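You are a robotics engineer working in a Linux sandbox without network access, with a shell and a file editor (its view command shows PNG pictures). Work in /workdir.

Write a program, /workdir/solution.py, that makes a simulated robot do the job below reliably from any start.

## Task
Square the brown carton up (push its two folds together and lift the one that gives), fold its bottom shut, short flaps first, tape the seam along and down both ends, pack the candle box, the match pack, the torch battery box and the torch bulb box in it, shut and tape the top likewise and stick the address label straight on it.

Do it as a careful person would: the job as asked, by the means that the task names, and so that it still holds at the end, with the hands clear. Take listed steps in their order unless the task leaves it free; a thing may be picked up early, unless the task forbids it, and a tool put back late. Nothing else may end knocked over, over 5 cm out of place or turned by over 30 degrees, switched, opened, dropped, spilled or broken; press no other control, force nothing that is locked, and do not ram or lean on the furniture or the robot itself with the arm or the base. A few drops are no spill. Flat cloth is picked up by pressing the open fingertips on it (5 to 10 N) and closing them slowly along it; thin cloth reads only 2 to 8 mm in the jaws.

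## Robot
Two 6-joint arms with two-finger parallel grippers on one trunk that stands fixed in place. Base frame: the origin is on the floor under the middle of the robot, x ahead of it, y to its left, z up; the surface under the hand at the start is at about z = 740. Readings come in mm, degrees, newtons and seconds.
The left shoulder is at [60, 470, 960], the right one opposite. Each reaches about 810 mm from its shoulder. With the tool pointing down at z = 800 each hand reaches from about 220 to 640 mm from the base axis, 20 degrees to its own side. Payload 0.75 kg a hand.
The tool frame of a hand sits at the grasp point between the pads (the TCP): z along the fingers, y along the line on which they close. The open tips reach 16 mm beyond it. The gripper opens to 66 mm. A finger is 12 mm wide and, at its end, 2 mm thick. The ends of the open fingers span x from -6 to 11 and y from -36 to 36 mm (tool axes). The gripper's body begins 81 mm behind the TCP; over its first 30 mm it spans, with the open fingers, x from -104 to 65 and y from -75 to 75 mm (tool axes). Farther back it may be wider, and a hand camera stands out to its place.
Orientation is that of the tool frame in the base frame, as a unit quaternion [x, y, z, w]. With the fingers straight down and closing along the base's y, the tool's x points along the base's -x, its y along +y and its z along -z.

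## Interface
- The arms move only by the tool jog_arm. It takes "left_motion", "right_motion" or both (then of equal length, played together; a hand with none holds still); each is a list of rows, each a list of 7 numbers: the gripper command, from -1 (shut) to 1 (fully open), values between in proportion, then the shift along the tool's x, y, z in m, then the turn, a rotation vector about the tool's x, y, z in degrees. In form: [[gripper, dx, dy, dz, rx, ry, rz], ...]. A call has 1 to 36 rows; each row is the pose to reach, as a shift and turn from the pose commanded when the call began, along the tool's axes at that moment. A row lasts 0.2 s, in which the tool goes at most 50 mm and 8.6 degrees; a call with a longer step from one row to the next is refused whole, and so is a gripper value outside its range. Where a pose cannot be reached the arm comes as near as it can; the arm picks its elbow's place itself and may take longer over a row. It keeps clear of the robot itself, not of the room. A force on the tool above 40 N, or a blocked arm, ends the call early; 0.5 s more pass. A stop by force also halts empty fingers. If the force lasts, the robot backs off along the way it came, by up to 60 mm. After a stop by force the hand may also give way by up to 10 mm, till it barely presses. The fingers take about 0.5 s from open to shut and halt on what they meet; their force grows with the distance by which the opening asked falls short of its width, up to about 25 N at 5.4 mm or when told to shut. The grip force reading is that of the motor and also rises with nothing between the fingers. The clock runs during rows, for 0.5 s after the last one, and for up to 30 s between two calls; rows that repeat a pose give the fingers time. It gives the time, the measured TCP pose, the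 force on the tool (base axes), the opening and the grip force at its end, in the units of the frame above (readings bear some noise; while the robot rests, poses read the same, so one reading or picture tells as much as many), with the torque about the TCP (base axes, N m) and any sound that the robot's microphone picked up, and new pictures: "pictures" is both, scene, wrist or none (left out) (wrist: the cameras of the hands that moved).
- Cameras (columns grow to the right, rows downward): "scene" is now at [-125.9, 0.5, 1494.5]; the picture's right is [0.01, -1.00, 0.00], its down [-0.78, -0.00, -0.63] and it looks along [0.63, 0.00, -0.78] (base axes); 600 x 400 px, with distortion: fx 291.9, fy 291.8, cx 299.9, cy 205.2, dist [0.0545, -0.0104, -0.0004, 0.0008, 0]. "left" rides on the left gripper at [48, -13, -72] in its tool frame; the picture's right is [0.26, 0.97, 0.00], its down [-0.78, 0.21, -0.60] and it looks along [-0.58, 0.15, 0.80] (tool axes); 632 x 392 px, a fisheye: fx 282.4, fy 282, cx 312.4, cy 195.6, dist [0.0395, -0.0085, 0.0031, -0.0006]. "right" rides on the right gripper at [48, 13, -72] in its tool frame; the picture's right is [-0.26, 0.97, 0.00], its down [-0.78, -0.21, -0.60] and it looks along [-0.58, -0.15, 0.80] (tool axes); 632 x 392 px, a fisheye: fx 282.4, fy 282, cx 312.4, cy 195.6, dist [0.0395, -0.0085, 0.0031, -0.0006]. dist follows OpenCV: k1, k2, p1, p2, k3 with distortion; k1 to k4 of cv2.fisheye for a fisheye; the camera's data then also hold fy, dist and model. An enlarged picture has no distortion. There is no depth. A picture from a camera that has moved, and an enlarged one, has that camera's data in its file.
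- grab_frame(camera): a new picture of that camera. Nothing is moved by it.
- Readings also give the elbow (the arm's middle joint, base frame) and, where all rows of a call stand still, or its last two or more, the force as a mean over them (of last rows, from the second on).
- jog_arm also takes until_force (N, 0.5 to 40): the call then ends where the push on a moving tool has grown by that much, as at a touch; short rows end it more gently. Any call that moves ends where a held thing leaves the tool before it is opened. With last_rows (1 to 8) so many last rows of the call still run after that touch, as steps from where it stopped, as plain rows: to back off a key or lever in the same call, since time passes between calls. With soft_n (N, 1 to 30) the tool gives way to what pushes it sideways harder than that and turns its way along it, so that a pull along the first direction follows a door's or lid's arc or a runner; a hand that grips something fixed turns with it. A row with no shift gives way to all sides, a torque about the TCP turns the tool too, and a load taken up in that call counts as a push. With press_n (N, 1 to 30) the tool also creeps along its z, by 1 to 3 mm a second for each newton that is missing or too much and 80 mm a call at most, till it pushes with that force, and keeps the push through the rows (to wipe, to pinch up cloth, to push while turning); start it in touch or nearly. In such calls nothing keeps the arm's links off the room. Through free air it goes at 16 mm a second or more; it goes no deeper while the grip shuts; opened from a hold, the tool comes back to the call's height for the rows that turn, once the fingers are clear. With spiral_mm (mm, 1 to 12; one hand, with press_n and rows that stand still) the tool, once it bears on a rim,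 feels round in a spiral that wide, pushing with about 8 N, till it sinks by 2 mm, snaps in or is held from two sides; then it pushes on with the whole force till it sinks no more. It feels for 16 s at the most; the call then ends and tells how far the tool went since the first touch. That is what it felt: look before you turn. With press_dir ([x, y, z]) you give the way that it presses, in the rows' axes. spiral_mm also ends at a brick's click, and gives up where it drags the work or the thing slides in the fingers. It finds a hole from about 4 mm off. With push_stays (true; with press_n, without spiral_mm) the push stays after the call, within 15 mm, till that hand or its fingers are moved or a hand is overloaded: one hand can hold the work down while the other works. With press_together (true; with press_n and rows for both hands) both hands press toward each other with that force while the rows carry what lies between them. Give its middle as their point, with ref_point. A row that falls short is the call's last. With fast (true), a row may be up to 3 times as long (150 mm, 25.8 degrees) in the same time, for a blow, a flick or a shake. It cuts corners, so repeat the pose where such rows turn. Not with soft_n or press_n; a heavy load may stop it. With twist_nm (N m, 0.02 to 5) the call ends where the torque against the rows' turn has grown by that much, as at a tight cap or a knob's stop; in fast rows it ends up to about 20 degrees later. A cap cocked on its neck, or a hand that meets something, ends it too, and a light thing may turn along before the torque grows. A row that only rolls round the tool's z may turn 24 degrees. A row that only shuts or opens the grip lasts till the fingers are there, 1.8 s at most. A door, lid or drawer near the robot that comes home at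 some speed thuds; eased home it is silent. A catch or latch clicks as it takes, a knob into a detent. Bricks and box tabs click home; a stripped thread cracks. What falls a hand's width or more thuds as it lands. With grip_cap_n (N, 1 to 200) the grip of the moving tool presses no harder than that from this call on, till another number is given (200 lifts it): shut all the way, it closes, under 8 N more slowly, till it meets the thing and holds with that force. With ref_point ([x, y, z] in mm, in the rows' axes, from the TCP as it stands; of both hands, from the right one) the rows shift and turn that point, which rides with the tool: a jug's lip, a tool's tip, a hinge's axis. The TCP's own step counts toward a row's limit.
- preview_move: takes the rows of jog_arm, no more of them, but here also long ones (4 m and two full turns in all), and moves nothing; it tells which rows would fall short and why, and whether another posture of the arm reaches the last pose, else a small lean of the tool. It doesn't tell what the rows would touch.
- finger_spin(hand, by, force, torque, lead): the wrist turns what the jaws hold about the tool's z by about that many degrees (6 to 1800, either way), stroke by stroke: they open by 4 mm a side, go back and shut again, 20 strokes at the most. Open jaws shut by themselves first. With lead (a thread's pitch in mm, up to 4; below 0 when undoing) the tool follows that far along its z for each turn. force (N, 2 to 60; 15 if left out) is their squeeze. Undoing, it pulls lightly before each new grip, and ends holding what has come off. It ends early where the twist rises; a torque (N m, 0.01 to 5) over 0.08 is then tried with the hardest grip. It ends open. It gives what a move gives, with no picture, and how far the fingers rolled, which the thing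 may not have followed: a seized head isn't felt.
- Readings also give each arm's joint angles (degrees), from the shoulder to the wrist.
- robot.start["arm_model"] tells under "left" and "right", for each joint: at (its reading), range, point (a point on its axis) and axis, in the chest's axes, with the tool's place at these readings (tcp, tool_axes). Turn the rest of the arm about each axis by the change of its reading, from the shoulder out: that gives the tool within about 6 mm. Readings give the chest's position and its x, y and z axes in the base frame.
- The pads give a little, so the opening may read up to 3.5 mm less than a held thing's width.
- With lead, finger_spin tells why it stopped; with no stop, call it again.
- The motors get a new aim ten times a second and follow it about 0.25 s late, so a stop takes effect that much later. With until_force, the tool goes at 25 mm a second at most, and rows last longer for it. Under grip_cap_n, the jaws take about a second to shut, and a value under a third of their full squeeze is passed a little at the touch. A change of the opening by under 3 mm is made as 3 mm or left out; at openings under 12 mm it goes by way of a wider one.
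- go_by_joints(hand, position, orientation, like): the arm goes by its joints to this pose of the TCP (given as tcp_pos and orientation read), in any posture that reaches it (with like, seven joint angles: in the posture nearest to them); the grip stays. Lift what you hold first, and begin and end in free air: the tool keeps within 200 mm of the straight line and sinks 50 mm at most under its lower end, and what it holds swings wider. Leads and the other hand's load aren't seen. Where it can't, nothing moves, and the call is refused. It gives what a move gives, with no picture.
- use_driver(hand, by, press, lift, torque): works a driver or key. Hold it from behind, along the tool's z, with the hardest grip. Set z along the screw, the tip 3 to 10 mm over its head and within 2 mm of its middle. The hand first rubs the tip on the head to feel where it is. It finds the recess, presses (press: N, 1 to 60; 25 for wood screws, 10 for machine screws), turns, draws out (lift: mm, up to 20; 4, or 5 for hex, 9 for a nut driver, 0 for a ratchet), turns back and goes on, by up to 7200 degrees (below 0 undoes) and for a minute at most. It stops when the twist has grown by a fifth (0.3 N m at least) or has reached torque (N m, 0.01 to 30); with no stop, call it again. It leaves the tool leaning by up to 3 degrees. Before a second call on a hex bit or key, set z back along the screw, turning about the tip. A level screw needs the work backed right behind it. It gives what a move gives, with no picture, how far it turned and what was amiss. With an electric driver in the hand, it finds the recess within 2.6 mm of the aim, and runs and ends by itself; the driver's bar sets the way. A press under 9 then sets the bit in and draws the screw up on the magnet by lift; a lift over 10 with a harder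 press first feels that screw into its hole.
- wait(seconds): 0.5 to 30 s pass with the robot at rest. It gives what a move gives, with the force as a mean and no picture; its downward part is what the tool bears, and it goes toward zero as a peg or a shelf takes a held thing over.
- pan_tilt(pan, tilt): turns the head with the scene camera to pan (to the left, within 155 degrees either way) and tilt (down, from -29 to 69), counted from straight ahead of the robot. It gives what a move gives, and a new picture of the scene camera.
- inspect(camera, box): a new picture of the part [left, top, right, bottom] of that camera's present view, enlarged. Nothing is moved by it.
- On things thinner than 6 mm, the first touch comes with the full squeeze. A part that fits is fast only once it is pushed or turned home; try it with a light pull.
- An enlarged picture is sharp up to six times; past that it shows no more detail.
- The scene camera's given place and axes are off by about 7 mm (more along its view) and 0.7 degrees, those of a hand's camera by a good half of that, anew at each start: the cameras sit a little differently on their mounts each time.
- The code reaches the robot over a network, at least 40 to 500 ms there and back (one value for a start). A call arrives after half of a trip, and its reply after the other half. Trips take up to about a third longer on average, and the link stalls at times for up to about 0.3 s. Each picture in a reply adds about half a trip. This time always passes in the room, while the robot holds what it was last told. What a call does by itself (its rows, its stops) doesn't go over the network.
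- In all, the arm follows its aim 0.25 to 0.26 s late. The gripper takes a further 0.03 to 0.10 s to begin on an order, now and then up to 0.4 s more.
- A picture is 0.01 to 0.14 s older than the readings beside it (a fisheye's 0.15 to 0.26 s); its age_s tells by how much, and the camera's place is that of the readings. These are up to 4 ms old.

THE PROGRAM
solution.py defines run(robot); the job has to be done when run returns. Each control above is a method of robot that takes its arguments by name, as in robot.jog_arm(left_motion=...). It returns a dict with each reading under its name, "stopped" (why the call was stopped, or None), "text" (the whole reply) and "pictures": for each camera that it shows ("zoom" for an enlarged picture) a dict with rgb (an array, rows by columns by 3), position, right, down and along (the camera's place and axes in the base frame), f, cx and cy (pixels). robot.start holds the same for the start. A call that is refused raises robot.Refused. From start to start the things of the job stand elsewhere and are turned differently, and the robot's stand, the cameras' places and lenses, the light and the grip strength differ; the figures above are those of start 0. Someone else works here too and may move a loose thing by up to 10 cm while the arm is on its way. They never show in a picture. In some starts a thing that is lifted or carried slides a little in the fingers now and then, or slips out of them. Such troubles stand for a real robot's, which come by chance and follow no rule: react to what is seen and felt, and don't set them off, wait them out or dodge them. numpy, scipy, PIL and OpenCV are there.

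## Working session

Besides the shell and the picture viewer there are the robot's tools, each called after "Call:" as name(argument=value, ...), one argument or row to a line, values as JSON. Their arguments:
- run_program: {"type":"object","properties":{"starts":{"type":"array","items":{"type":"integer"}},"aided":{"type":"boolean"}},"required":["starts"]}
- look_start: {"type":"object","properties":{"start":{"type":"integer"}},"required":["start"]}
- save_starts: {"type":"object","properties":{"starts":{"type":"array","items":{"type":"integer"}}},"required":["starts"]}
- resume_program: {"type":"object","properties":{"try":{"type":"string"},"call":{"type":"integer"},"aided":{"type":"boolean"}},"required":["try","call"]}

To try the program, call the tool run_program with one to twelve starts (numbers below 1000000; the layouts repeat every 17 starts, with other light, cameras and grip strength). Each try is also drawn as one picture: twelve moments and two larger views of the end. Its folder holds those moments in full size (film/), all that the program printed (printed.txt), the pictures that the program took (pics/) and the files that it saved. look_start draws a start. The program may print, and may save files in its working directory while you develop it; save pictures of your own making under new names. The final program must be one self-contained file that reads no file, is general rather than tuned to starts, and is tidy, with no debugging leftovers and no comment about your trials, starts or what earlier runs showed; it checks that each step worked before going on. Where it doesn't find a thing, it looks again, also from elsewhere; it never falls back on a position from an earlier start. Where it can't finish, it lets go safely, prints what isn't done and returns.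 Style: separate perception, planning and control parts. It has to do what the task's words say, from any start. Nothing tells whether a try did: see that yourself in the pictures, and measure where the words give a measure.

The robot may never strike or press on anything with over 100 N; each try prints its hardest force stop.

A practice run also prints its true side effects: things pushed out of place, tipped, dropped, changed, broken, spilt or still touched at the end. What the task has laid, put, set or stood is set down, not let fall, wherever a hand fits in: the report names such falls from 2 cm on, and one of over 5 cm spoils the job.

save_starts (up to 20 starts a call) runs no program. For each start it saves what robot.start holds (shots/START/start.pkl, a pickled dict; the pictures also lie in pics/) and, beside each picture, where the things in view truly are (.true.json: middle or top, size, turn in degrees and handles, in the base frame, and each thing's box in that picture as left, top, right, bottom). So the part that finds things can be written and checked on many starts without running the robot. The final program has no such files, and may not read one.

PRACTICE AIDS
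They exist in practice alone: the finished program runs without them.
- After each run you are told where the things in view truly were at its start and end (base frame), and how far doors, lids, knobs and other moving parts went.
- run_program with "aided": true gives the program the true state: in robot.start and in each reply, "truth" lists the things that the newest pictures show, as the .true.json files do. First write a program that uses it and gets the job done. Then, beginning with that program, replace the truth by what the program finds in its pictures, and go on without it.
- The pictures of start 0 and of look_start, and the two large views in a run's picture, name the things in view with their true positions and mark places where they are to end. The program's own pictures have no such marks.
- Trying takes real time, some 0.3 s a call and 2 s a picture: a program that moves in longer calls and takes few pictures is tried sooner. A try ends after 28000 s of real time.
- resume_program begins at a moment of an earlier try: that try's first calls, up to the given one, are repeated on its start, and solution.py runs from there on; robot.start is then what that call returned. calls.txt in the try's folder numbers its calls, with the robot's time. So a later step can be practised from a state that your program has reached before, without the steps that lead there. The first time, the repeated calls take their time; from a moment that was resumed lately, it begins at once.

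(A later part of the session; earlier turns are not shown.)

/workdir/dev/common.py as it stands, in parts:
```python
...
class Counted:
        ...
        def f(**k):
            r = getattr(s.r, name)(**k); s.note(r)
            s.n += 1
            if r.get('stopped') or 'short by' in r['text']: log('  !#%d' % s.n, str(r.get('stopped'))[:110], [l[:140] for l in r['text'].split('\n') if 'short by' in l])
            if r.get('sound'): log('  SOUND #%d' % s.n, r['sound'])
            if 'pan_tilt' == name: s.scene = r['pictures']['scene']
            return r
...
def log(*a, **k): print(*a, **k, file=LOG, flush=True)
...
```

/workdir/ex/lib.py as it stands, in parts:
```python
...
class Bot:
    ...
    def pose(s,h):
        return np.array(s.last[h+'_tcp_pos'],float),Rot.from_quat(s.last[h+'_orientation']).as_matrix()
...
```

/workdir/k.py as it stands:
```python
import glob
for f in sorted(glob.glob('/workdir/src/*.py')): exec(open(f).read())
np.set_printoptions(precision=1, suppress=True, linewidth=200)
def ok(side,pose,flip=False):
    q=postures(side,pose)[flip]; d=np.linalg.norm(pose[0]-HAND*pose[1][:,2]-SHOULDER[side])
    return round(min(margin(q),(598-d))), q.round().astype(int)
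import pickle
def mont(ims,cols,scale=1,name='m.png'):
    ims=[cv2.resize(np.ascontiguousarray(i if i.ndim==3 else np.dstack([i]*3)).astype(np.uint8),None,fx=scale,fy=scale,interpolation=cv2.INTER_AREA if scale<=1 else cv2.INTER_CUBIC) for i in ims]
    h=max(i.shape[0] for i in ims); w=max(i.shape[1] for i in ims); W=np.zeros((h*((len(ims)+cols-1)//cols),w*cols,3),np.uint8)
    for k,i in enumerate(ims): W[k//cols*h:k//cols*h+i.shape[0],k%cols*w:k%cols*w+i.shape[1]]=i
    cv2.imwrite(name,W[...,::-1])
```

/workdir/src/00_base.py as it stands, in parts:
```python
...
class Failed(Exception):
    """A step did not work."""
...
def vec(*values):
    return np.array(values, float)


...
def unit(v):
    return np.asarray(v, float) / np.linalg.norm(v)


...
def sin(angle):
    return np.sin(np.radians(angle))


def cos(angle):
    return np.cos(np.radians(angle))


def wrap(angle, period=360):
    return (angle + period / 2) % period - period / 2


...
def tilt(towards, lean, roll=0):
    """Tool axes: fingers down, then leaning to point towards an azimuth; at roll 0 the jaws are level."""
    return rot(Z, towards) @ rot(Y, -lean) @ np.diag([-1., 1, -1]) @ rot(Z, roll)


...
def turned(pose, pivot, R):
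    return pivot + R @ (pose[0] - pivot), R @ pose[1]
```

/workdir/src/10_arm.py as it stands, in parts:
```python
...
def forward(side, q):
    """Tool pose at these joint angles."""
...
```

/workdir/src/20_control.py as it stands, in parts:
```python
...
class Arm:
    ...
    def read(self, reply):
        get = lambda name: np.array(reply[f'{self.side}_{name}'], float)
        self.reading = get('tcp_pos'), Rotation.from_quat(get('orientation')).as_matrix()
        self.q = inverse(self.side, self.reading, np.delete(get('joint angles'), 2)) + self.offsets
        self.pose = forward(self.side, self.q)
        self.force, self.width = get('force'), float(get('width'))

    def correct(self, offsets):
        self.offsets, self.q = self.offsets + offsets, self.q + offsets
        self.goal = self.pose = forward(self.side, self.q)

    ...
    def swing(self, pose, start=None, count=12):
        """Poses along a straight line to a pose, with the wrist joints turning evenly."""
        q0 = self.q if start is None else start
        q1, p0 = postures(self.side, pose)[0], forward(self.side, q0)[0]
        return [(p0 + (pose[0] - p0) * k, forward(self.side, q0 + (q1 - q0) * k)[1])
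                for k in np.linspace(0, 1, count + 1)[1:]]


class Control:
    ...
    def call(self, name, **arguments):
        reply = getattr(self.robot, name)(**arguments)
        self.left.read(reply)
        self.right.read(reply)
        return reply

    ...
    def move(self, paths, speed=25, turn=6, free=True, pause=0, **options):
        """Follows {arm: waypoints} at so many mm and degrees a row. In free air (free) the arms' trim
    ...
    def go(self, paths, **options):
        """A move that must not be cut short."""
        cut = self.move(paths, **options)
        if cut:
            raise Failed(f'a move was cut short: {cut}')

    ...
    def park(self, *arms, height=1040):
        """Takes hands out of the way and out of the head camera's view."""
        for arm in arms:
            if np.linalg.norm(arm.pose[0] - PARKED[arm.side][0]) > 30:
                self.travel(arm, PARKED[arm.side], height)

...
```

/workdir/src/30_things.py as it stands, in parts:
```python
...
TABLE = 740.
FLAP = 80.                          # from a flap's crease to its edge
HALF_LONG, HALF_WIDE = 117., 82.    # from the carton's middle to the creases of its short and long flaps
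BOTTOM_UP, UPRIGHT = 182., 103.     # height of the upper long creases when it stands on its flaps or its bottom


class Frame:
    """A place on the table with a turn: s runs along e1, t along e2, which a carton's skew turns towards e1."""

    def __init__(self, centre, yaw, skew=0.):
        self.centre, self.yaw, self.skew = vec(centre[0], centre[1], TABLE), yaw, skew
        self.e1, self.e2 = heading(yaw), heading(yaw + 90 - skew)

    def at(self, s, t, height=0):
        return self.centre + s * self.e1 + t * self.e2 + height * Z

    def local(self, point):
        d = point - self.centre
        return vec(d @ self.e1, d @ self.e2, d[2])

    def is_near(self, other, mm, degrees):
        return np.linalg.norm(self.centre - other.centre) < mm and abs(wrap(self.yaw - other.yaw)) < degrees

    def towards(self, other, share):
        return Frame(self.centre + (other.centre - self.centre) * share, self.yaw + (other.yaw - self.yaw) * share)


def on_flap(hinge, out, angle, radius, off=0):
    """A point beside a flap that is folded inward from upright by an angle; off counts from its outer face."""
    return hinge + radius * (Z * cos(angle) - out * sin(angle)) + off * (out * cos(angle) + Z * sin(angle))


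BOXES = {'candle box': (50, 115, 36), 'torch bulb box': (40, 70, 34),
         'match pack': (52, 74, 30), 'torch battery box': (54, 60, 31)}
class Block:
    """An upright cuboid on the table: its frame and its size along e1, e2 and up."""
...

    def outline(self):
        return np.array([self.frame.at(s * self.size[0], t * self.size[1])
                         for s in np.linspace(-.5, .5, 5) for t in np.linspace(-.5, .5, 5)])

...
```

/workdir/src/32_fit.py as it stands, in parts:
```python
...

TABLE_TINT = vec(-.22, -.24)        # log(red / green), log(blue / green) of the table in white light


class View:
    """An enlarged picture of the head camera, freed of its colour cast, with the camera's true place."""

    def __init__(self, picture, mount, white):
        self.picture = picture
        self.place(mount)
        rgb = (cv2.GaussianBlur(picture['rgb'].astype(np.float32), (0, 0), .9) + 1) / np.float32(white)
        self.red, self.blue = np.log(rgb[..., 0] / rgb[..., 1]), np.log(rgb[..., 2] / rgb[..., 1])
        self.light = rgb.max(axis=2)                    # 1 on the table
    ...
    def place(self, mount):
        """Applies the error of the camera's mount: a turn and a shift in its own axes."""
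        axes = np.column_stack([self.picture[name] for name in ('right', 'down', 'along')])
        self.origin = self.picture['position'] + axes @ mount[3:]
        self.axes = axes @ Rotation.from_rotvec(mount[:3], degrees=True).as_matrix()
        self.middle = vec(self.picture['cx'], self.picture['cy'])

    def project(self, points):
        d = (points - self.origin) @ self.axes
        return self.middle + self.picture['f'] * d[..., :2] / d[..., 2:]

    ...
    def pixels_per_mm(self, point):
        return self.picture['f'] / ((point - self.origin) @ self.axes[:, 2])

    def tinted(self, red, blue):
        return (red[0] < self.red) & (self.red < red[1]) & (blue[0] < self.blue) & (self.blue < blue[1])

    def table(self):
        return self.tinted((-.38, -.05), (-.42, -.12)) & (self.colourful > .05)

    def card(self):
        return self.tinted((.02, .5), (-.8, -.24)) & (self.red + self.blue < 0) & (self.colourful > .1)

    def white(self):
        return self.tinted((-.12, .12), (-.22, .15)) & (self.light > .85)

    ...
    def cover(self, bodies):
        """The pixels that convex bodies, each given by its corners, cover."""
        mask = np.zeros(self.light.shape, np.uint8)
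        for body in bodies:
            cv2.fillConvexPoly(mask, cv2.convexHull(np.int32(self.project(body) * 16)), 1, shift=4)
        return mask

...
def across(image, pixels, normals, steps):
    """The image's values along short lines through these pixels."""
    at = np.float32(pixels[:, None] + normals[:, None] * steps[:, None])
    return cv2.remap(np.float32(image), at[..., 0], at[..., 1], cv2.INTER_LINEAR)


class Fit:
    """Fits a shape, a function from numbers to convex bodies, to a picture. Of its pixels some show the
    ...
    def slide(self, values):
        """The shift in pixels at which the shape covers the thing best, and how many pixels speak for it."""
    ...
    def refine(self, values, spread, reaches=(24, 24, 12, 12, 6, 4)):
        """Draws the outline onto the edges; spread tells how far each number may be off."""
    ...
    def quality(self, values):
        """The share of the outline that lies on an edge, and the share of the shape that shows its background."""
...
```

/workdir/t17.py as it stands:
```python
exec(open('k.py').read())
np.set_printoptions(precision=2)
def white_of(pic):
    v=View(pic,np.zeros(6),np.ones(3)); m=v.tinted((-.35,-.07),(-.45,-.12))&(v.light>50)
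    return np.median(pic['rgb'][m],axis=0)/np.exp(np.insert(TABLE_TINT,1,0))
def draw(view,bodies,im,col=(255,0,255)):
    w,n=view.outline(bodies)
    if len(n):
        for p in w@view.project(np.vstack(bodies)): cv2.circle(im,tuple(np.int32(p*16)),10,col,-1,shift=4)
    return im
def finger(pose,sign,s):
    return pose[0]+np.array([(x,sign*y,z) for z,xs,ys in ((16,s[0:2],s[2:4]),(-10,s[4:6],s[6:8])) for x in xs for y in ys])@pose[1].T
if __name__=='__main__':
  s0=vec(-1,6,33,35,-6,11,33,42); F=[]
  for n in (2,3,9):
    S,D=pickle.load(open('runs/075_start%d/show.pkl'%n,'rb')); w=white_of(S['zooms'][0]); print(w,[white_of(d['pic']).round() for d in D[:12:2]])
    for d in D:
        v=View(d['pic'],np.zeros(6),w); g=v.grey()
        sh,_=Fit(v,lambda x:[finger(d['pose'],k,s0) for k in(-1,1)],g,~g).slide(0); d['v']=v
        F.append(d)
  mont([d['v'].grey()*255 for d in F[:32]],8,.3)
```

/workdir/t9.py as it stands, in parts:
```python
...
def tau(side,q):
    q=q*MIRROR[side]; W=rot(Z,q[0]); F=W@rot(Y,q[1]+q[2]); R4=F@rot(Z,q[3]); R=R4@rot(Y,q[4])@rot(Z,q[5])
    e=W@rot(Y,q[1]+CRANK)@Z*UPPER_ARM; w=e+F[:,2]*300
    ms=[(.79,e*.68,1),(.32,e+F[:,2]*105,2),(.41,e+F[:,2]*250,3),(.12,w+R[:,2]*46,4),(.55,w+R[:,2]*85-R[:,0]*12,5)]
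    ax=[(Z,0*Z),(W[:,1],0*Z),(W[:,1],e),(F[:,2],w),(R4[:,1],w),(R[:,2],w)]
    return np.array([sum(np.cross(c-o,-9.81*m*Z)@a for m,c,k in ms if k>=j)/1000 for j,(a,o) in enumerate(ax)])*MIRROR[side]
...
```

View /workdir/m.png

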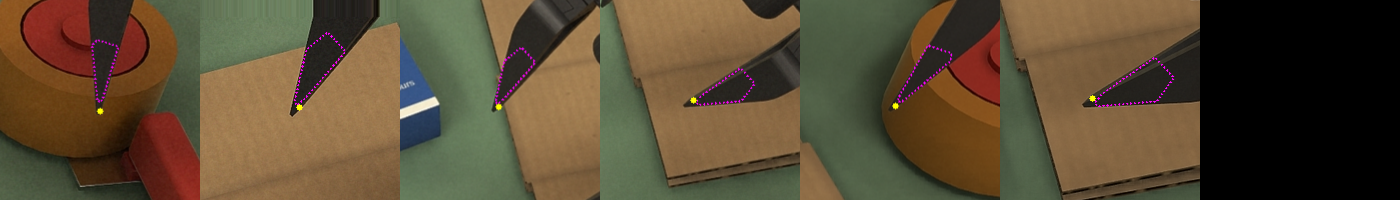

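```bash
cd /workdir; cat > src/33_calibrate.py <<'P'


# --------------------------------------------------- perception: calibration

FINGER_END = np.array([(x, y, z) for z, xs, ys in ((16, (-1, 8), (33.2, 35)), (-10, (-10, 12), (35.5, 45)))
                       for x in xs for y in ys])


def finger_ends(pose):
    return [pose[0] + (FINGER_END * (1, sign, 1)) @ pose[1].T for sign in (-1, 1)]


def end_of(mask, direction, depth):
    """The middle and the number of a mask's last pixels in a direction."""
    pixels = np.argwhere(mask)[:, ::-1]
    along = pixels @ direction
    last = pixels[along > along.max() - depth]
    return last.mean(axis=0), len(last)


def find_fingertips(view, pose):
    """Pixels of the open fingers' tips, {finger: pixel}, for those that stand out against their background."""
    grey, fingers, scale = view.grey(), finger_ends(pose), view.pixels_per_mm(pose[0])
    shift, _ = Fit(view, lambda _: fingers, grey, ~grey).slide(None)
    found = {}
    for index, finger in enumerate(fingers):
        finger = finger + view.axes[:, :2] @ shift / scale
        tip, model = view.project(finger[:4].mean(axis=0)), view.cover([finger]) > 0
        direction = unit(tip - view.project(finger[4:].mean(axis=0)))
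        window = cv2.circle(np.zeros(grey.shape, np.uint8), np.int32(tip), int(20 * scale), 1, -1)
        _, parts = cv2.connectedComponents(window * grey, connectivity=4)
        touched = parts[model & (parts > 0)]
        if len(touched) < 50 or min(*tip, *(grey.shape[::-1] - tip)) < 12 * scale:
            continue
        seen = parts == np.bincount(touched).argmax()
        miss = end_of(seen, direction, 4 * scale)[0] - end_of(model, direction, 4 * scale)[0]
        bulk = end_of(seen, direction, 10 * scale)[1] / end_of(model, direction, 10 * scale)[1]
        if np.linalg.norm(miss) < 10 * scale and .55 < bulk < 1.6:
            found[index] = tip + miss
    return found


def solve_calibration(sightings):
    """The camera's mount error and both arms' joint offsets that explain where the fingertips were seen.
    A sighting is (view, side, joint angles, finger, pixel). Also returns the misses that remain, in mm."""
    spread = np.r_[[.7] * 3, [9] * 3, [1, .7, .7, 1.5, 1, 1.5] * 2]

    def misses(values):
        result = []
        for view, side, q, finger, pixel in sightings:
            view.place(values[:6])
            tip = finger_ends(forward(side, q + (values[6:12] if side == 'left' else values[12:])))[finger][:4].mean(axis=0)
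            result.append((view.project(tip) - pixel) / view.pixels_per_mm(tip))
        return np.array(result)

    values = least_squares(lambda values: np.r_[misses(values).ravel() / .7, values / spread],
                           np.zeros(18), loss='soft_l1', f_scale=1.5).x
    return values[:6], {'left': values[6:12], 'right': values[12:]}, np.linalg.norm(misses(values), axis=1)
P
cat > t18.py <<'P'
exec(open('t17.py').read().split("if __name__")[0])
for n in (2,3,9):
    S,D=pickle.load(open('runs/075_start%d/show.pkl'%n,'rb')); w=white_of(S['zooms'][0]); O=[]
    for d in D:
        v=View(d['pic'],np.zeros(6),w); O+=[(v,d['side'],d['q'],k,px) for k,px in find_fingertips(v,d['pose']).items()]
    m,o,r=solve_calibration(O); print(n,len(O),m,o['left'],o['right'],'\n',r.round(1)); pickle.dump((m,o,w),open('runs/075_start%d/mount.pkl'%n,'wb'))
P
time python3 t18.py
```

```text
2 29 [-0.44  0.19 -0.14 -2.36 17.92 -0.94] [-0.25 -0.23  0.25  0.12  1.15 -2.02] [ 0.09 -0.12  0.05  0.27  1.11  0.15] 
 [0.6 0.4 0.7 0.7 0.6 0.8 0.4 0.6 0.  0.2 0.4 0.4 0.9 0.4 0.4 0.1 0.4 0.8 0.6 0.5 0.1 0.4 1.2 0.3 0.4 1.5 0.2 1.1 0.4]
3 30 [-0.2   0.14 -0.56  7.91  2.55  1.41] [-0.24 -0.16  0.62 -0.52  1.36 -0.21] [-0.57 -0.38  0.33  2.26  0.78  0.22] 
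 [0.5 0.4 0.6 0.5 0.3 0.5 0.2 0.1 0.4 0.8 0.9 0.4 0.4 1.  0.5 1.  0.5 0.5 0.7 1.6 1.5 0.4 0.4 0.9 2.5 0.3 0.9 1.  0.3 1.2]
9 29 [-0.39 -0.49 -0.89  1.26  4.6   3.72] [ 0.12 -0.02  0.5  -1.95  0.36  1.55] [ 0.09  0.13 -0.6   1.23 -0.55  1.33] 
 [0.3 0.2 0.1 0.8 0.3 0.3 0.8 0.4 0.7 0.5 0.5 0.4 0.5 0.5 0.3 0.1 0.6 0.7 0.5 0.4 0.4 0.4 0.7 0.7 0.2 0.6 0.4 1.  0.9]
real	0m3.786s
user	0m3.923s
sys	0m0.080s
```

```bash
cd /workdir; cat > t19.py <<'P'
exec(open('t17.py').read().split("if __name__")[0])
def cuboid(f,size,z0=0): return np.array([f.at(s*size[0],t*size[1],z) for s in(-.5,.5) for t in(-.5,.5) for z in(z0,z0+size[2])])
ims=[]
for n in (2,3,9):
    m,o,w=pickle.load(open('runs/075_start%d/mount.pkl'%n,'rb')); D=pickle.load(open('runs/074_start%d/cal.pkl'%n,'rb'))
    for side in o:
        S=[d for d in D if d['side']==side]; S=S[max(i for i,d in enumerate(S) if d['tag']=='open'):]; A=[d for d in S if d['tag']=='air']
        for k in (0,1):
            P=[forward(side,d['q']+k*o[side]) for d in A]; loc=np.array([R.T@(vec(*d['t']['centre'])-p) for (p,R),d in zip(P,A)]); c=np.median(loc,0); c[1]=0
            e=np.array([R@(c-l) for (p,R),l in zip(P,loc)]); print(n,side,k,'mean',e.mean(0),'sd',e.std(0),c)
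    S,_=pickle.load(open('runs/075_start%d/show.pkl'%n,'rb')); v=View(S['zooms'][1],m,w); im=S['zooms'][1]['rgb'].copy()
    for k in BOXES:
        t=S['truth'][k]; tb=v.table(); F=Fit(v,lambda x:[cuboid(Frame(x[:2],x[2]),BOXES[k])],~tb&~v.card()&~v.grey(),tb)
        x=F.refine((*t['centre'][:2],t['yaw']),(10,10,10)); print('   ',k,x-(*t['centre'][:2],t['yaw']),np.array(F.quality(x))); draw(v,F.shape(x),im)
    ims+=[im,tb*255]
mont(ims,4,.6)
P
python3 t19.py
```

```text
2 left 0 mean [-2.75 -2.69 -0.36] sd [2.2  1.28 1.08] [2.41 0.   8.86]
2 left 1 mean [-2.71  0.57 -0.3 ] sd [1.28 1.03 0.96] [-0.77  0.    9.74]
2 right 0 mean [-0.71  1.69 -0.5 ] sd [1.68 1.44 1.82] [1.79 0.   9.75]
2 right 1 mean [-4.67  1.17 -0.08] sd [0.81 0.73 0.62] [ 1.03  0.   10.32]
    candle box [-5.18  1.6   0.26] [1.   0.01]
    torch bulb box [-2.78  2.21 -0.38] [0.96 0.25]
    match pack [-3.85  1.49  0.34] [1. 0.]
    torch battery box [-4.77  1.77  0.12] [0.92 0.01]
3 left 0 mean [-4.04 -4.96 -2.67] sd [3.   2.76 5.49] [ 8.16  0.   24.2 ]
3 left 1 mean [-4.01  0.8  -2.75] sd [2.44 2.5  5.47] [ 2.32  0.   22.84]
3 right 0 mean [-0.99  1.05 -1.06] sd [3.32 2.92 3.84] [1.2  0.   8.86]
3 right 1 mean [-4.81  1.2   0.15] sd [1.33 1.37 1.51] [ 0.82  0.   10.16]
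    candle box [-7.6   2.96  0.45] [1.   0.02]
    torch bulb box [-5.62  1.66 -2.19] [0.96 0.33]
    match pack [-7.39  2.96  0.58] [1. 0.]
    torch battery box [-7.9   2.32  1.09] [1.   0.01]
9 left 0 mean [-1.83 -0.85 -0.1 ] sd [2.04 1.83 1.78] [-2.11  0.   11.16]
9 left 1 mean [ 0.07  2.7  -0.16] sd [1.82 1.83 1.28] [-5.86  0.    9.31]
9 right 0 mean [ 0.55 -1.57  0.61] sd [2.46 1.24 2.33] [-1.81  0.   11.5 ]
9 right 1 mean [2.25 2.05 1.43] sd [1.94 1.84 2.16] [ 3.49  0.   12.49]
    candle box [-0.75  3.36  0.85] [1.   0.01]
    torch bulb box [1.18 4.95 0.51] [0.97 0.27]
    match pack [-2.24  3.51  0.42] [1. 0.]
    torch battery box [-3.1   4.02 -0.41] [1. 0.]
```

View /workdir/m.png

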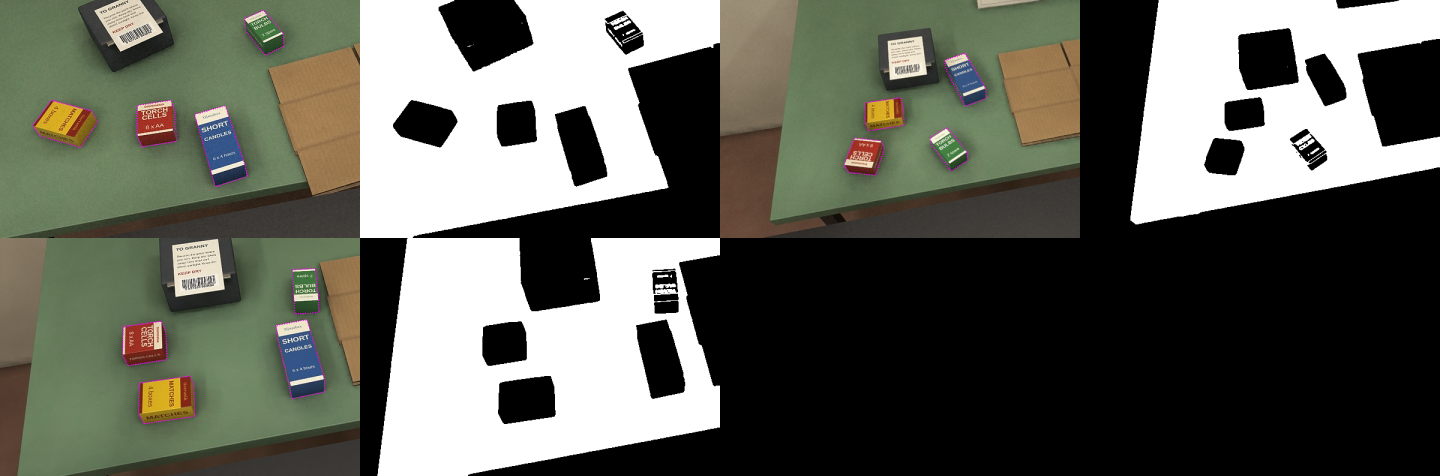

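```bash
cd /workdir; cat > t20.py <<'P'
exec(open('t17.py').read().split("if __name__")[0]); exec(open('t9.py').read().split("import pickle")[1].split("if __name__")[0])
def cuboid(f,size,z0=0): return np.array([f.at(s*size[0],t*size[1],z) for s in(-.5,.5) for t in(-.5,.5) for z in(z0,z0+size[2])])
print([tuple(pickle.load(open('shots/%d/start.pkl'%n,'rb'))['chest position']) for n in (2,3,9)])
DATA=[]
for n in (2,3,9):
    m,o,w=pickle.load(open('runs/075_start%d/mount.pkl'%n,'rb')); S,D=pickle.load(open('runs/075_start%d/show.pkl'%n,'rb')); O=[]; B=[]
    for d in D:
        v=View(d['pic'],np.zeros(6),w); O+=[(v,d['side'],d['q'],k,px,tau(d['side'],d['q'])) for k,px in find_fingertips(v,d['pose']).items()]
    v=View(S['zooms'][1],m,w)
    for k in BOXES:
        if 'bulb' in k: continue
        t=S['truth'][k]; tb=v.table(); F=Fit(v,lambda x:[cuboid(Frame(x[:2],x[2]),BOXES[k])],~tb&~v.card()&~v.grey(),tb)
        x=F.refine((*t['centre'][:2],t['yaw']),(10,10,10)); B.append((v,vec(*t['centre']),v.project(vec(*x[:2],t['centre'][2]))))
    DATA.append((O,B))
def res(x,sg,truth):
    g=x[57:]; r=[]
    for i,(O,B) in enumerate(DATA):
        y=x[19*i:19*i+19]
        for v,side,q,k,px,T in O:
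            v.place(y[:6]); p,R=forward(side,q+(y[6:12] if side=='left' else y[12:18])+T*np.r_[0,g[3:8]]+np.tanh(T/.02)*np.r_[0,g[8:13]]); t=p+R@(vec(3.5,(2*k-1)*(34.1+g[1]),16)+g[:3]*(1,0,1))
            r+=list(((v.project(t)-v.middle)*(1+y[18]/100)+v.middle-px)/v.pixels_per_mm(t)/.5)
        for v,t,px in B:
            v.place(y[:6]); r+=list(((v.project(t)-v.middle)*(1+y[18]/100)+v.middle-px)/v.pixels_per_mm(t)/.5*truth)
    return np.r_[r,x/sg]
for name,f,g in (('plain',.001,[.001]*13),('f',1,[.001]*13),('tip',.001,[3]*3+[.001]*10),('all',1,[3]*3+[.3,.3,1,1,1]+[.5]*5)):
    sg=np.r_[np.tile(np.r_[[.7]*3,[9]*3,[1,.7,.7,1.5,1,1.5]*2,f],3),g]
    r=least_squares(res,np.zeros(70),args=(sg,1),loss='soft_l1',f_scale=1.5,x_scale=sg,max_nfev=15); print(name,round(r.cost,1),r.x[57:]); print(r.x[:57].reshape(3,-1))
P
time python3 t20.py
```

```text
[(0.0, -0.2, 960.1), (-0.2, -0.1, 959.8), (-0.2, 0.0, 959.9)]
plain 150.8 [ 0. -0. -0.  0.  0.  0.  0. -0.  0. -0. -0.  0. -0.]
[[-0.41  0.3   0.05 -2.83 16.19 -1.09 -0.31  0.09 -0.48  0.1   1.31 -2.24 -0.21 -0.17 -0.08  0.27  1.33  0.2  -0.  ]
 [-0.02  0.23 -0.25  8.31  0.72 -0.08 -0.33  0.21 -0.59 -0.58  1.77 -0.2  -1.07 -0.54  0.    2.31  1.34  0.48 -0.  ]
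 [-0.42 -0.39 -0.69  1.35  2.93  4.25  0.13  0.34 -0.13 -1.91  0.36  1.5  -0.23  0.13 -0.62  1.19 -0.33  1.58  0.  ]]
f 148.8 [ 0. -0. -0.  0.  0.  0.  0. -0.  0. -0. -0.  0. -0.]
[[-0.46  0.3   0.08 -2.72 15.57  2.82 -0.33  0.19 -0.57  0.1   1.27 -2.27 -0.24 -0.16 -0.04  0.27  1.28  0.19 -0.51]
 [-0.04  0.23 -0.24  8.31  0.48  1.82 -0.35  0.29 -0.66 -0.6   1.77 -0.22 -1.08 -0.54  0.03  2.32  1.3   0.45 -0.24]
 [-0.38 -0.38 -0.72  1.27  3.57 -0.11  0.16  0.2   0.01 -1.86  0.37  1.52 -0.2   0.12 -0.64  1.22 -0.28  1.63  0.59]]
tip 125.2 [-0.03 -0.17 -1.14 -0.    0.    0.    0.    0.   -0.   -0.   -0.    0.   -0.  ]
[[-0.38  0.29  0.03 -2.71 16.09 -1.68 -0.21 -0.04 -0.35  0.24  1.2  -2.39 -0.12 -0.19 -0.05  0.36  1.33  0.02 -0.  ]
 [-0.05  0.29 -0.27  7.12 -0.12 -0.7  -0.27  0.15 -0.55 -0.51  1.78 -0.42 -0.98 -0.54  0.04  2.39  1.19  0.21  0.  ]
 [-0.45 -0.35 -0.72  0.75  2.06  3.52  0.21  0.17  0.04 -1.73  0.29  1.28 -0.17  0.19 -0.65  1.25 -0.34  1.17  0.  ]]
all 112.6 [-0.41 -0.21 -0.49 -0.04  0.32  1.18 -0.33  0.    0.13 -0.81 -0.13  0.12 -0.01]
[[-0.13  0.21  0.06 -1.61 19.96  3.74 -0.18  0.15 -0.43  0.01  0.78 -2.39 -0.13 -0.2   0.04  0.46  1.09 -0.22 -0.48]
 [ 0.23  0.22 -0.24  8.35  4.39  1.83 -0.2   0.28 -0.52 -0.68  1.32 -0.48 -0.97 -0.52  0.16  2.46  0.98  0.1  -0.06]
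 [-0.13 -0.4  -0.69  1.67  7.09  1.15  0.3   0.26  0.1  -1.86 -0.14  1.16 -0.14  0.23 -0.58  1.31 -0.5   1.22  0.62]]
real	0m33.681s
user	0m38.587s
sys	0m0.248s
```

```bash
cd /workdir; sed -i 's/((16, (-1, 8), (33.2, 35))/((15, (-1, 8), (33, 34.8))/; s/\[1, .7, .7, 1.5, 1, 1.5\] \* 2/[.6, .35, .35, 1.5, 1, 1.5] * 2/' src/33_calibrate.py; python3 t18.py | grep -v '^ '; python3 t19.py | grep -v ' 0 mean'
```

```text
2 29 [-0.37  0.2  -0.07 -2.31 17.31 -1.88] [-0.21 -0.22 -0.    0.16  1.24 -2.2 ] [ 0.06 -0.17 -0.    0.37  1.16 -0.1 ] 
3 30 [-0.13  0.2  -0.48  7.19  1.64 -0.19] [-0.25 -0.12  0.25 -0.53  1.58 -0.43] [-0.62 -0.38  0.16  2.29  0.88  0.01] 
9 29 [-0.33 -0.47 -0.8   0.96  3.53  2.49] [ 0.13  0.02  0.16 -1.91  0.55  1.34] [ 0.03  0.03 -0.67  1.38 -0.48  0.96] 
2 left 1 mean [-2.61 -0.09 -0.02] sd [0.82 0.67 0.92] [ 0.28  0.   10.61]
2 right 1 mean [-4.53  1.27 -0.02] sd [0.9  0.88 0.59] [ 1.32  0.   10.97]
    candle box [-3.1   1.49  0.2 ] [1.   0.01]
    torch bulb box [-0.06  1.57 -0.38] [0.98 0.25]
    match pack [-1.14  1.93  0.31] [1. 0.]
    torch battery box [-2.35  1.87 -0.  ] [0.92 0.01]
3 left 1 mean [-3.37  0.55 -2.72] sd [2.15 2.15 5.43] [ 3.9   0.   24.19]
3 right 1 mean [-4.18  1.49  0.22] sd [1.24 1.32 1.45] [ 0.96  0.   11.06]
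    candle box [-4.79  2.4   0.45] [1.   0.01]
    torch bulb box [-3.44  1.61 -2.18] [0.96 0.33]
    match pack [-4.54  3.16  0.59] [1. 0.]
    torch battery box [-5.34  2.74  0.95] [1. 0.]
9 left 1 mean [0.44 2.26 0.14] sd [1.28 1.29 1.15] [-4.47  0.   10.41]
9 right 1 mean [2.47 2.34 1.57] sd [1.94 1.88 2.03] [ 3.64  0.   13.56]
    candle box [1.6  2.98 0.81] [1.   0.01]
    torch bulb box [4.03 4.27 0.45] [0.97 0.26]
    match pack [0.33 3.79 0.32] [1. 0.]
    torch battery box [-0.11  4.31 -0.59] [1. 0.]
```

```bash
cd /workdir
python3 - <<'P'
s=open('src/32_fit.py').read()
a=s.index('class View:'); b=s.index('    def tinted(')
s=s[:a]+'''class Camera:
    """The head camera as a picture's data give it, put right by the error of its mount."""

    def __init__(self, picture, mount):
        self.data = {name: value for name, value in picture.items() if name != 'rgb'}
        self.focus, self.middle = picture['f'], vec(picture['cx'], picture['cy'])
        self.place(mount)

    def place(self, mount):
        """The mount's error is a turn and a shift in the camera's own axes."""
        axes = np.column_stack([self.data[name] for name in ('right', 'down', 'along')])
        self.origin = self.data['position'] + axes @ mount[3:]
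        self.axes = axes @ Rotation.from_rotvec(mount[:3], degrees=True).as_matrix()

    def project(self, points):
        d = (points - self.origin) @ self.axes
        flat = d[..., :2] / d[..., 2:]
        if 'dist' in self.data:
            square = (flat ** 2).sum(axis=-1, keepdims=True).clip(max=2)
            flat = flat * (1 + self.data['dist'][0] * square + self.data['dist'][1] * square ** 2)
        return self.middle + self.focus * flat

    def on_level(self, pixels, height):
        """The points at a height above the table that pixels of an enlarged picture show."""
        rays = np.insert((pixels - self.middle) / self.focus, 2, 1, axis=-1) @ self.axes.T
        return self.origin + rays * (TABLE + height - self.origin[2]) / rays[..., 2:]

    def pixels_per_mm(self, point):
        return self.focus / ((point - self.origin) @ self.axes[:, 2])


class View(Camera):
    """An enlarged picture, freed of its colour cast."""

    def __init__(self, picture, mount, white):
        super().__init__(picture, mount)
        self.rgb = (cv2.GaussianBlur(np.float32(picture['rgb']), (0, 0), .9) + 1) / np.float32(white)
        self.red, self.blue = (np.log(self.rgb[..., channel] / self.rgb[..., 1]) for channel in (0, 2))
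        self.light = self.rgb.max(axis=2)               # 1 on the table
        self.colourful = self.light - self.rgb.min(axis=2)

'''+s[b:]
s=s.replace('''        return (red[0] < self.red) & (self.red < red[1]) & (blue[0] < self.blue) & (self.blue < blue[1])
''','''        return (red[0] < self.red) & (self.red < red[1]) & (blue[0] < self.blue) & (self.blue < blue[1])

    def coloured(self, *names):
        return np.any([self.tinted(*TINTS[name]) for name in names], axis=0) & (self.colourful > .13)
''')
s=s.replace('''of the table in white light
''','''of the table in white light
TINTS = {'blue': ((-9, -.3), (.12, 9)), 'green': ((-9, -.45), (-9, -.3)), 'red': ((.75, 9), (-.9, .4)),
         'yellow': ((-.05, .4), (-9, -1.1)), 'orange': ((.28, .75), (-9, -.8))}
''')
open('src/32_fit.py','w').write(s)
s=open('src/30_things.py').read()
s=s.replace('''    def outline(self):''','''    def corners(self, base=0):
        return np.array([self.frame.at(s * self.size[0], t * self.size[1], height)
                         for s, t, height in product((-.5, .5), (-.5, .5), (base, self.size[2]))])

    def outline(self):''')
s=s.replace('''    def is_near(''','''    def crease(self, side, height):
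        """For a standing carton: the middle of a wall's upper crease, and the ways out of and along that wall."""
        s, t = WALLS[side]
        along = self.e2 if s else self.e1
        out = np.cross(along, Z) * (s - t)
        return self.at(s * HALF_LONG, t * HALF_WIDE, height - 4 * abs(s)), out, along

    def is_near(''')
s=s.replace('''

class Frame:''','''WALLS = {'left': (-1, 0), 'right': (1, 0), 'near': (0, -1), 'far': (0, 1)}
TUBE = 262.                         # length of the squared carton with its flaps


class Frame:''',1).replace("its bottom\nWALLS","its bottom\nWALLS").replace("its bottomWALLS","its bottom\nWALLS")
open('src/30_things.py','w').write(s)
P
cat > src/34_models.py <<'P'


# ------------------------------------------------- perception: what is sought

def closed(mask, size=5):
    return cv2.morphologyEx(np.uint8(mask), cv2.MORPH_CLOSE, np.ones((size, size))) > 0


class Model:
    """How a thing looks. Its numbers are x, y, yaw and then those of its parts that move."""
    period, usual = 180, (400, 0, -80)      # the turn after which it looks the same; where a search sets out
    spread = 15, 15, 10
    least_outline = .45

    def mark(self, view):
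        """Pixels of a colour that tells it from other things."""
        return self.inside(view)

    def outside(self, view):
        return view.table()


class BoxModel(Model):
    COLOURS = {'candle box': ('blue',), 'torch bulb box': ('green',),
               'match pack': ('yellow', 'orange', 'red'), 'torch battery box': ('red',)}

    def __init__(self, name, gun):
        self.name, self.gun = name, gun

    def shape(self, values):
        return [Block(Frame(values, values[2]), BOXES[self.name]).corners()]

    def mark(self, view):
        gun = view.cover([Block(self.gun, (340, 160, 65)).corners()])
        return view.coloured(self.COLOURS[self.name][0]) & (gun == 0)

    def inside(self, view):
        return closed(view.coloured(*self.COLOURS[self.name]) | view.white(), 7)

    def outside(self, view):
        return view.table() | view.card()


class GunModel(Model):
    name, period, usual = 'tape gun', 360, (450, -600, 0)

    def shape(self, values):
        gun = Frame(values, values[2])
        roll = [gun.at(38 + 54 * cos(a), 8.5 + 54 * sin(a), z) for a in range(0, 360, 15) for z in (4, 54)]
        return [np.array(roll), Block(Frame(gun.at(-86.5, -18.5), gun.yaw), (134, 22, 45)).corners(13)]

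    def inside(self, view):
        return closed(view.coloured('red', 'orange'))


class LabelModel(Model):
    name, usual = 'address label', (540, 100, -85)

    def shape(self, values):
        return [Block(Frame(values, values[2]), LABEL).corners(LABEL[2] - .1)]

    def inside(self, view):
        return closed(view.white())

    def outside(self, view):
        return view.grey() & ~closed(view.white(), 15)


class LyingModel(Model):
    """The carton on its front wall, whose middle is its place; the fourth number is how far its walls stand up."""
    name, usual = 'carton', (390, -230, -80, 2)

    def __init__(self, near_end=-TUBE / 2, far_end=TUBE / 2, play=15.):
        self.ends, self.spread = (near_end, far_end), (15, 15, 10, play)

    def shape(self, values):
        frame, s, z = Frame(values, values[2]), 160 * cos(values[3]), 160 * sin(values[3])
        section = (-117, 0), (-117, 5), (117, 0), (117 + s, z), (117 + s, z + 5), (s - 117, z + 5)
        return [np.array([frame.at(s, t, z) for s, z in section for t in self.ends])]

    def inside(self, view):
        return closed(view.card() | view.coloured('orange'))

    def outside(self, view):
        return view.table() | view.white()


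class StandingModel(LyingModel):
    """The carton on one end; after x, y and yaw come its skew and the angles of its upper flaps."""

    def __init__(self, height, play):
        self.height, self.spread = height, (15, 15, 10, *play)

    def shape(self, values):
        frame = Frame(values, values[2], values[3])
        bodies = [Block(frame, (2 * HALF_LONG, 2 * HALF_WIDE, self.height)).corners()]
        for side, angle in zip(WALLS, values[4:]):
            crease, out, along = frame.crease(side, self.height)
            half = (HALF_WIDE if WALLS[side][0] else HALF_LONG) - 5
            bodies.append(np.array([on_flap(crease + aside * along, out, angle, radius, off)
                                    for aside, radius, off in product((-half, half), (0, FLAP), (-3, 0))]))
        return bodies


def search(view, model, values, turns):
    """The place and turn in this picture that suit the thing best."""
    fit, trials = Fit(view, model.shape, model.mark(view), model.outside(view)), []
    for turn in turns:
        trial = vec(*values) + np.eye(len(values))[2] * turn
        shift, score = fit.slide(trial)
        middle = np.vstack(model.shape(trial)).mean(axis=0)
        trial[:2] += (view.on_level(view.project(middle) + shift, middle[2] - TABLE) - middle)[:2]
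        trials.append((score, trial))
    return [trial for _, trial in sorted(trials, key=lambda pair: -pair[0])]


def measure(view, model, trials):
    """The thing's numbers, refined from the best of these trials; None if the picture does not bear them out."""
    fit = Fit(view, model.shape, model.inside(view), model.outside(view))
    results = [fit.refine(trial, model.spread) for trial in trials]
    qualities = [fit.quality(values) for values in results]
    best = np.argmax([outline - 3 * stray for outline, stray in qualities])
    values, (outline, stray) = results[best], qualities[best]
    covered = view.cover(model.shape(values)) > 0
    seen(view, model, values, outline, stray)
    if outline < model.least_outline or stray > .06 or model.mark(view)[covered].mean() < .15:
        return None
    return values
P
cat > src/35_eyes.py <<'P'


# -------------------------------------------------------- perception: looking

HEAD_TURNS = (-12, 52), (12, 46), (-36, 46)     # pan and tilt: the usual one, and others to look again from
TABLE_TOP = np.array(list(product((215, 680), (-860, 400), (TABLE,))))

# x, y, z and tilt of poses in which the head camera sees the fingertips and every joint turns a good deal.
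SHOWN = {'left': ((420, 260, 885, -130, 20, 0), (330, 240, 935, -113, 75, -45), (265, 150, 1050, -150, 55, 0),
                  (250, 170, 1060, -95, 70, 0), (390, -60, 900, -115, 30, 0), (250, -103, 916, -141, 40, 0),
                  (250, -200, 915, -107, 55, 0), (258, -190, 1050, -110, 75, 0)),
         'right': ((420, -480, 896, 140, 30, 0), (390, -500, 912, 75, 40, 0), (240, -430, 1040, 85, 60, 0),
                   (266, -245, 1047, 150, 40, 0), (420, -250, 900, 120, 25, 0), (280, -142, 925, 90, 40, -45),
                   (259, 59, 902, 127, 40, 0), (250, -20, 1060, 120, 75, -45))}


class Eyes:
    """Finds things with the head camera."""

    def __init__(self, control):
        self.control, self.mount, self.white = control, np.zeros(6), np.ones(3)
        self.turn(*HEAD_TURNS[0])
        view = self.look([TABLE_TOP], 0)
        table = view.tinted((-.35, -.07), (-.45, -.12)) & (view.light > 50)
        if table.mean() < .03:
            raise Failed('the table is not in sight')
        self.white = np.median(view.rgb[table], axis=0) / np.exp(np.insert(TABLE_TINT, 1, 0))

    def turn(self, pan, tilt):
        self.wide = Camera(self.control.call('pan_tilt', pan=pan, tilt=tilt)['pictures']['scene'], self.mount)

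    def look(self, bodies, margin):
        """An enlarged picture of these bodies with so many millimetres round them."""
        points = np.vstack(bodies)
        pixels, size = self.wide.project(points), vec(600, 400)
        extent = np.ptp(pixels, axis=0) + 2 * margin * self.wide.pixels_per_mm(points.mean(axis=0))
        half = size / 2 * np.clip((extent / size).max(), 1 / 6, 1)
        middle = np.clip((pixels.min(axis=0) + pixels.max(axis=0)) / 2, half, size - half)
        box = [int(round(x)) for x in (*(middle - half), *(middle + half))]
        return View(self.control.call('inspect', camera='scene', box=box)['pictures']['zoom'], self.mount, self.white)

    def calibrate(self):
        """Shows the camera each hand in a number of poses, so that arms and camera come to agree."""
        arms, sightings = (self.control.left, self.control.right), []
        for arm in arms:
            for shown in SHOWN[arm.side]:
                path = [(*pose, 1) for pose in arm.swing((vec(*shown[:3]), tilt(*shown[3:])))]
                self.control.go({arm: path}, speed=45, turn=8, pause=1)
                view = self.look(finger_ends(arm.pose), 50)
                sightings += [(view, arm.side, arm.q, *tip) for tip in find_fingertips(view, arm.pose).items()]
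            self.control.park(arm)
        self.mount, offsets, misses = solve_calibration(sightings)
        self.wide.place(self.mount)
        log('calibration', len(misses), np.median(misses).round(2), misses.max().round(1), self.mount, offsets['left'], offsets['right'])
        for arm in arms:
            if sum(miss < 2.5 for miss, sighting in zip(misses, sightings) if sighting[1] == arm.side) < 7:
                raise Failed(f'the {arm.side} fingertips were not seen well enough')
            arm.correct(offsets[arm.side])

    def table_edge(self):
        """From which x on the table is seen to be there."""
        view = self.look([TABLE_TOP], 0)
        top = (view.table() & (view.light > .6)) | view.card() | view.coloured(*TINTS)
        xs = np.arange(205, 400, 2.)
        lines = [view.project(np.array([(x, y, TABLE) for x in xs])) for y in range(-500, 201, 25)]
        on_top = [across(top, line, line * 0, vec(0))[:, 0] > .5 for line in lines]
        return np.percentile([xs[np.argmax(line)] for line in on_top], 75)

    def check(self, model, expected):
        """The numbers of a thing that should be about as expected but may have been moved; None if it is not seen."""
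        view = self.look(model.shape(expected), 45)
        values = measure(view, model, [vec(*expected), *search(view, model, expected, (0, -8, 8))[:1]])
        return self.around(model, expected, 150, range(-40, 41, 10)) if values is None else values

    def around(self, model, values, margin, turns):
        values = search(self.look(model.shape(values), margin), model, values, turns)[0]
        view = self.look(model.shape(values), 45)
        return measure(view, model, search(view, model, values, turns)[:3])

    def find(self, model, expected=None):
        """Finds a thing: where it is expected, then all over the table with the arms aside and the head turned."""
        values = None if expected is None else self.check(model, expected)
        start = model.usual if expected is None else expected
        turns = range(-model.period // 2, model.period // 2, 10)
        for index, head in enumerate(HEAD_TURNS):
            if values is not None:
                break
            self.control.park(self.control.right, self.control.left)
            if index:
                self.turn(*head)
            values = self.around(model, search(self.look([TABLE_TOP], 0), model, start, turns)[0], 90, turns)
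            if index:
                self.turn(*HEAD_TURNS[0])
        if values is None:
            raise Failed(f'the {model.name} was not found')
        values[2] = start[2] + wrap(values[2] - start[2], model.period)
        return values
P
sed -i "s/^BOXES = {/LABEL = 76, 114, 75                 # its sides, and how high it lies on the feeder\nBOXES = {/" src/30_things.py; sed -n 1,16p src/30_things.py
```

```text
# -------------------------------------------------------------------- things

TABLE = 740.
FLAP = 80.                          # from a flap's crease to its edge
HALF_LONG, HALF_WIDE = 117., 82.    # from the carton's middle to the creases of its short and long flaps
BOTTOM_UP, UPRIGHT = 182., 103.     # height of the upper long creases when it stands on its flaps or its bottom
WALLS = {'left': (-1, 0), 'right': (1, 0), 'near': (0, -1), 'far': (0, 1)}
TUBE = 262.                         # length of the squared carton with its flaps


class Frame:
    """A place on the table with a turn: s runs along e1, t along e2, which a carton's skew turns towards e1."""

    def __init__(self, centre, yaw, skew=0.):
```

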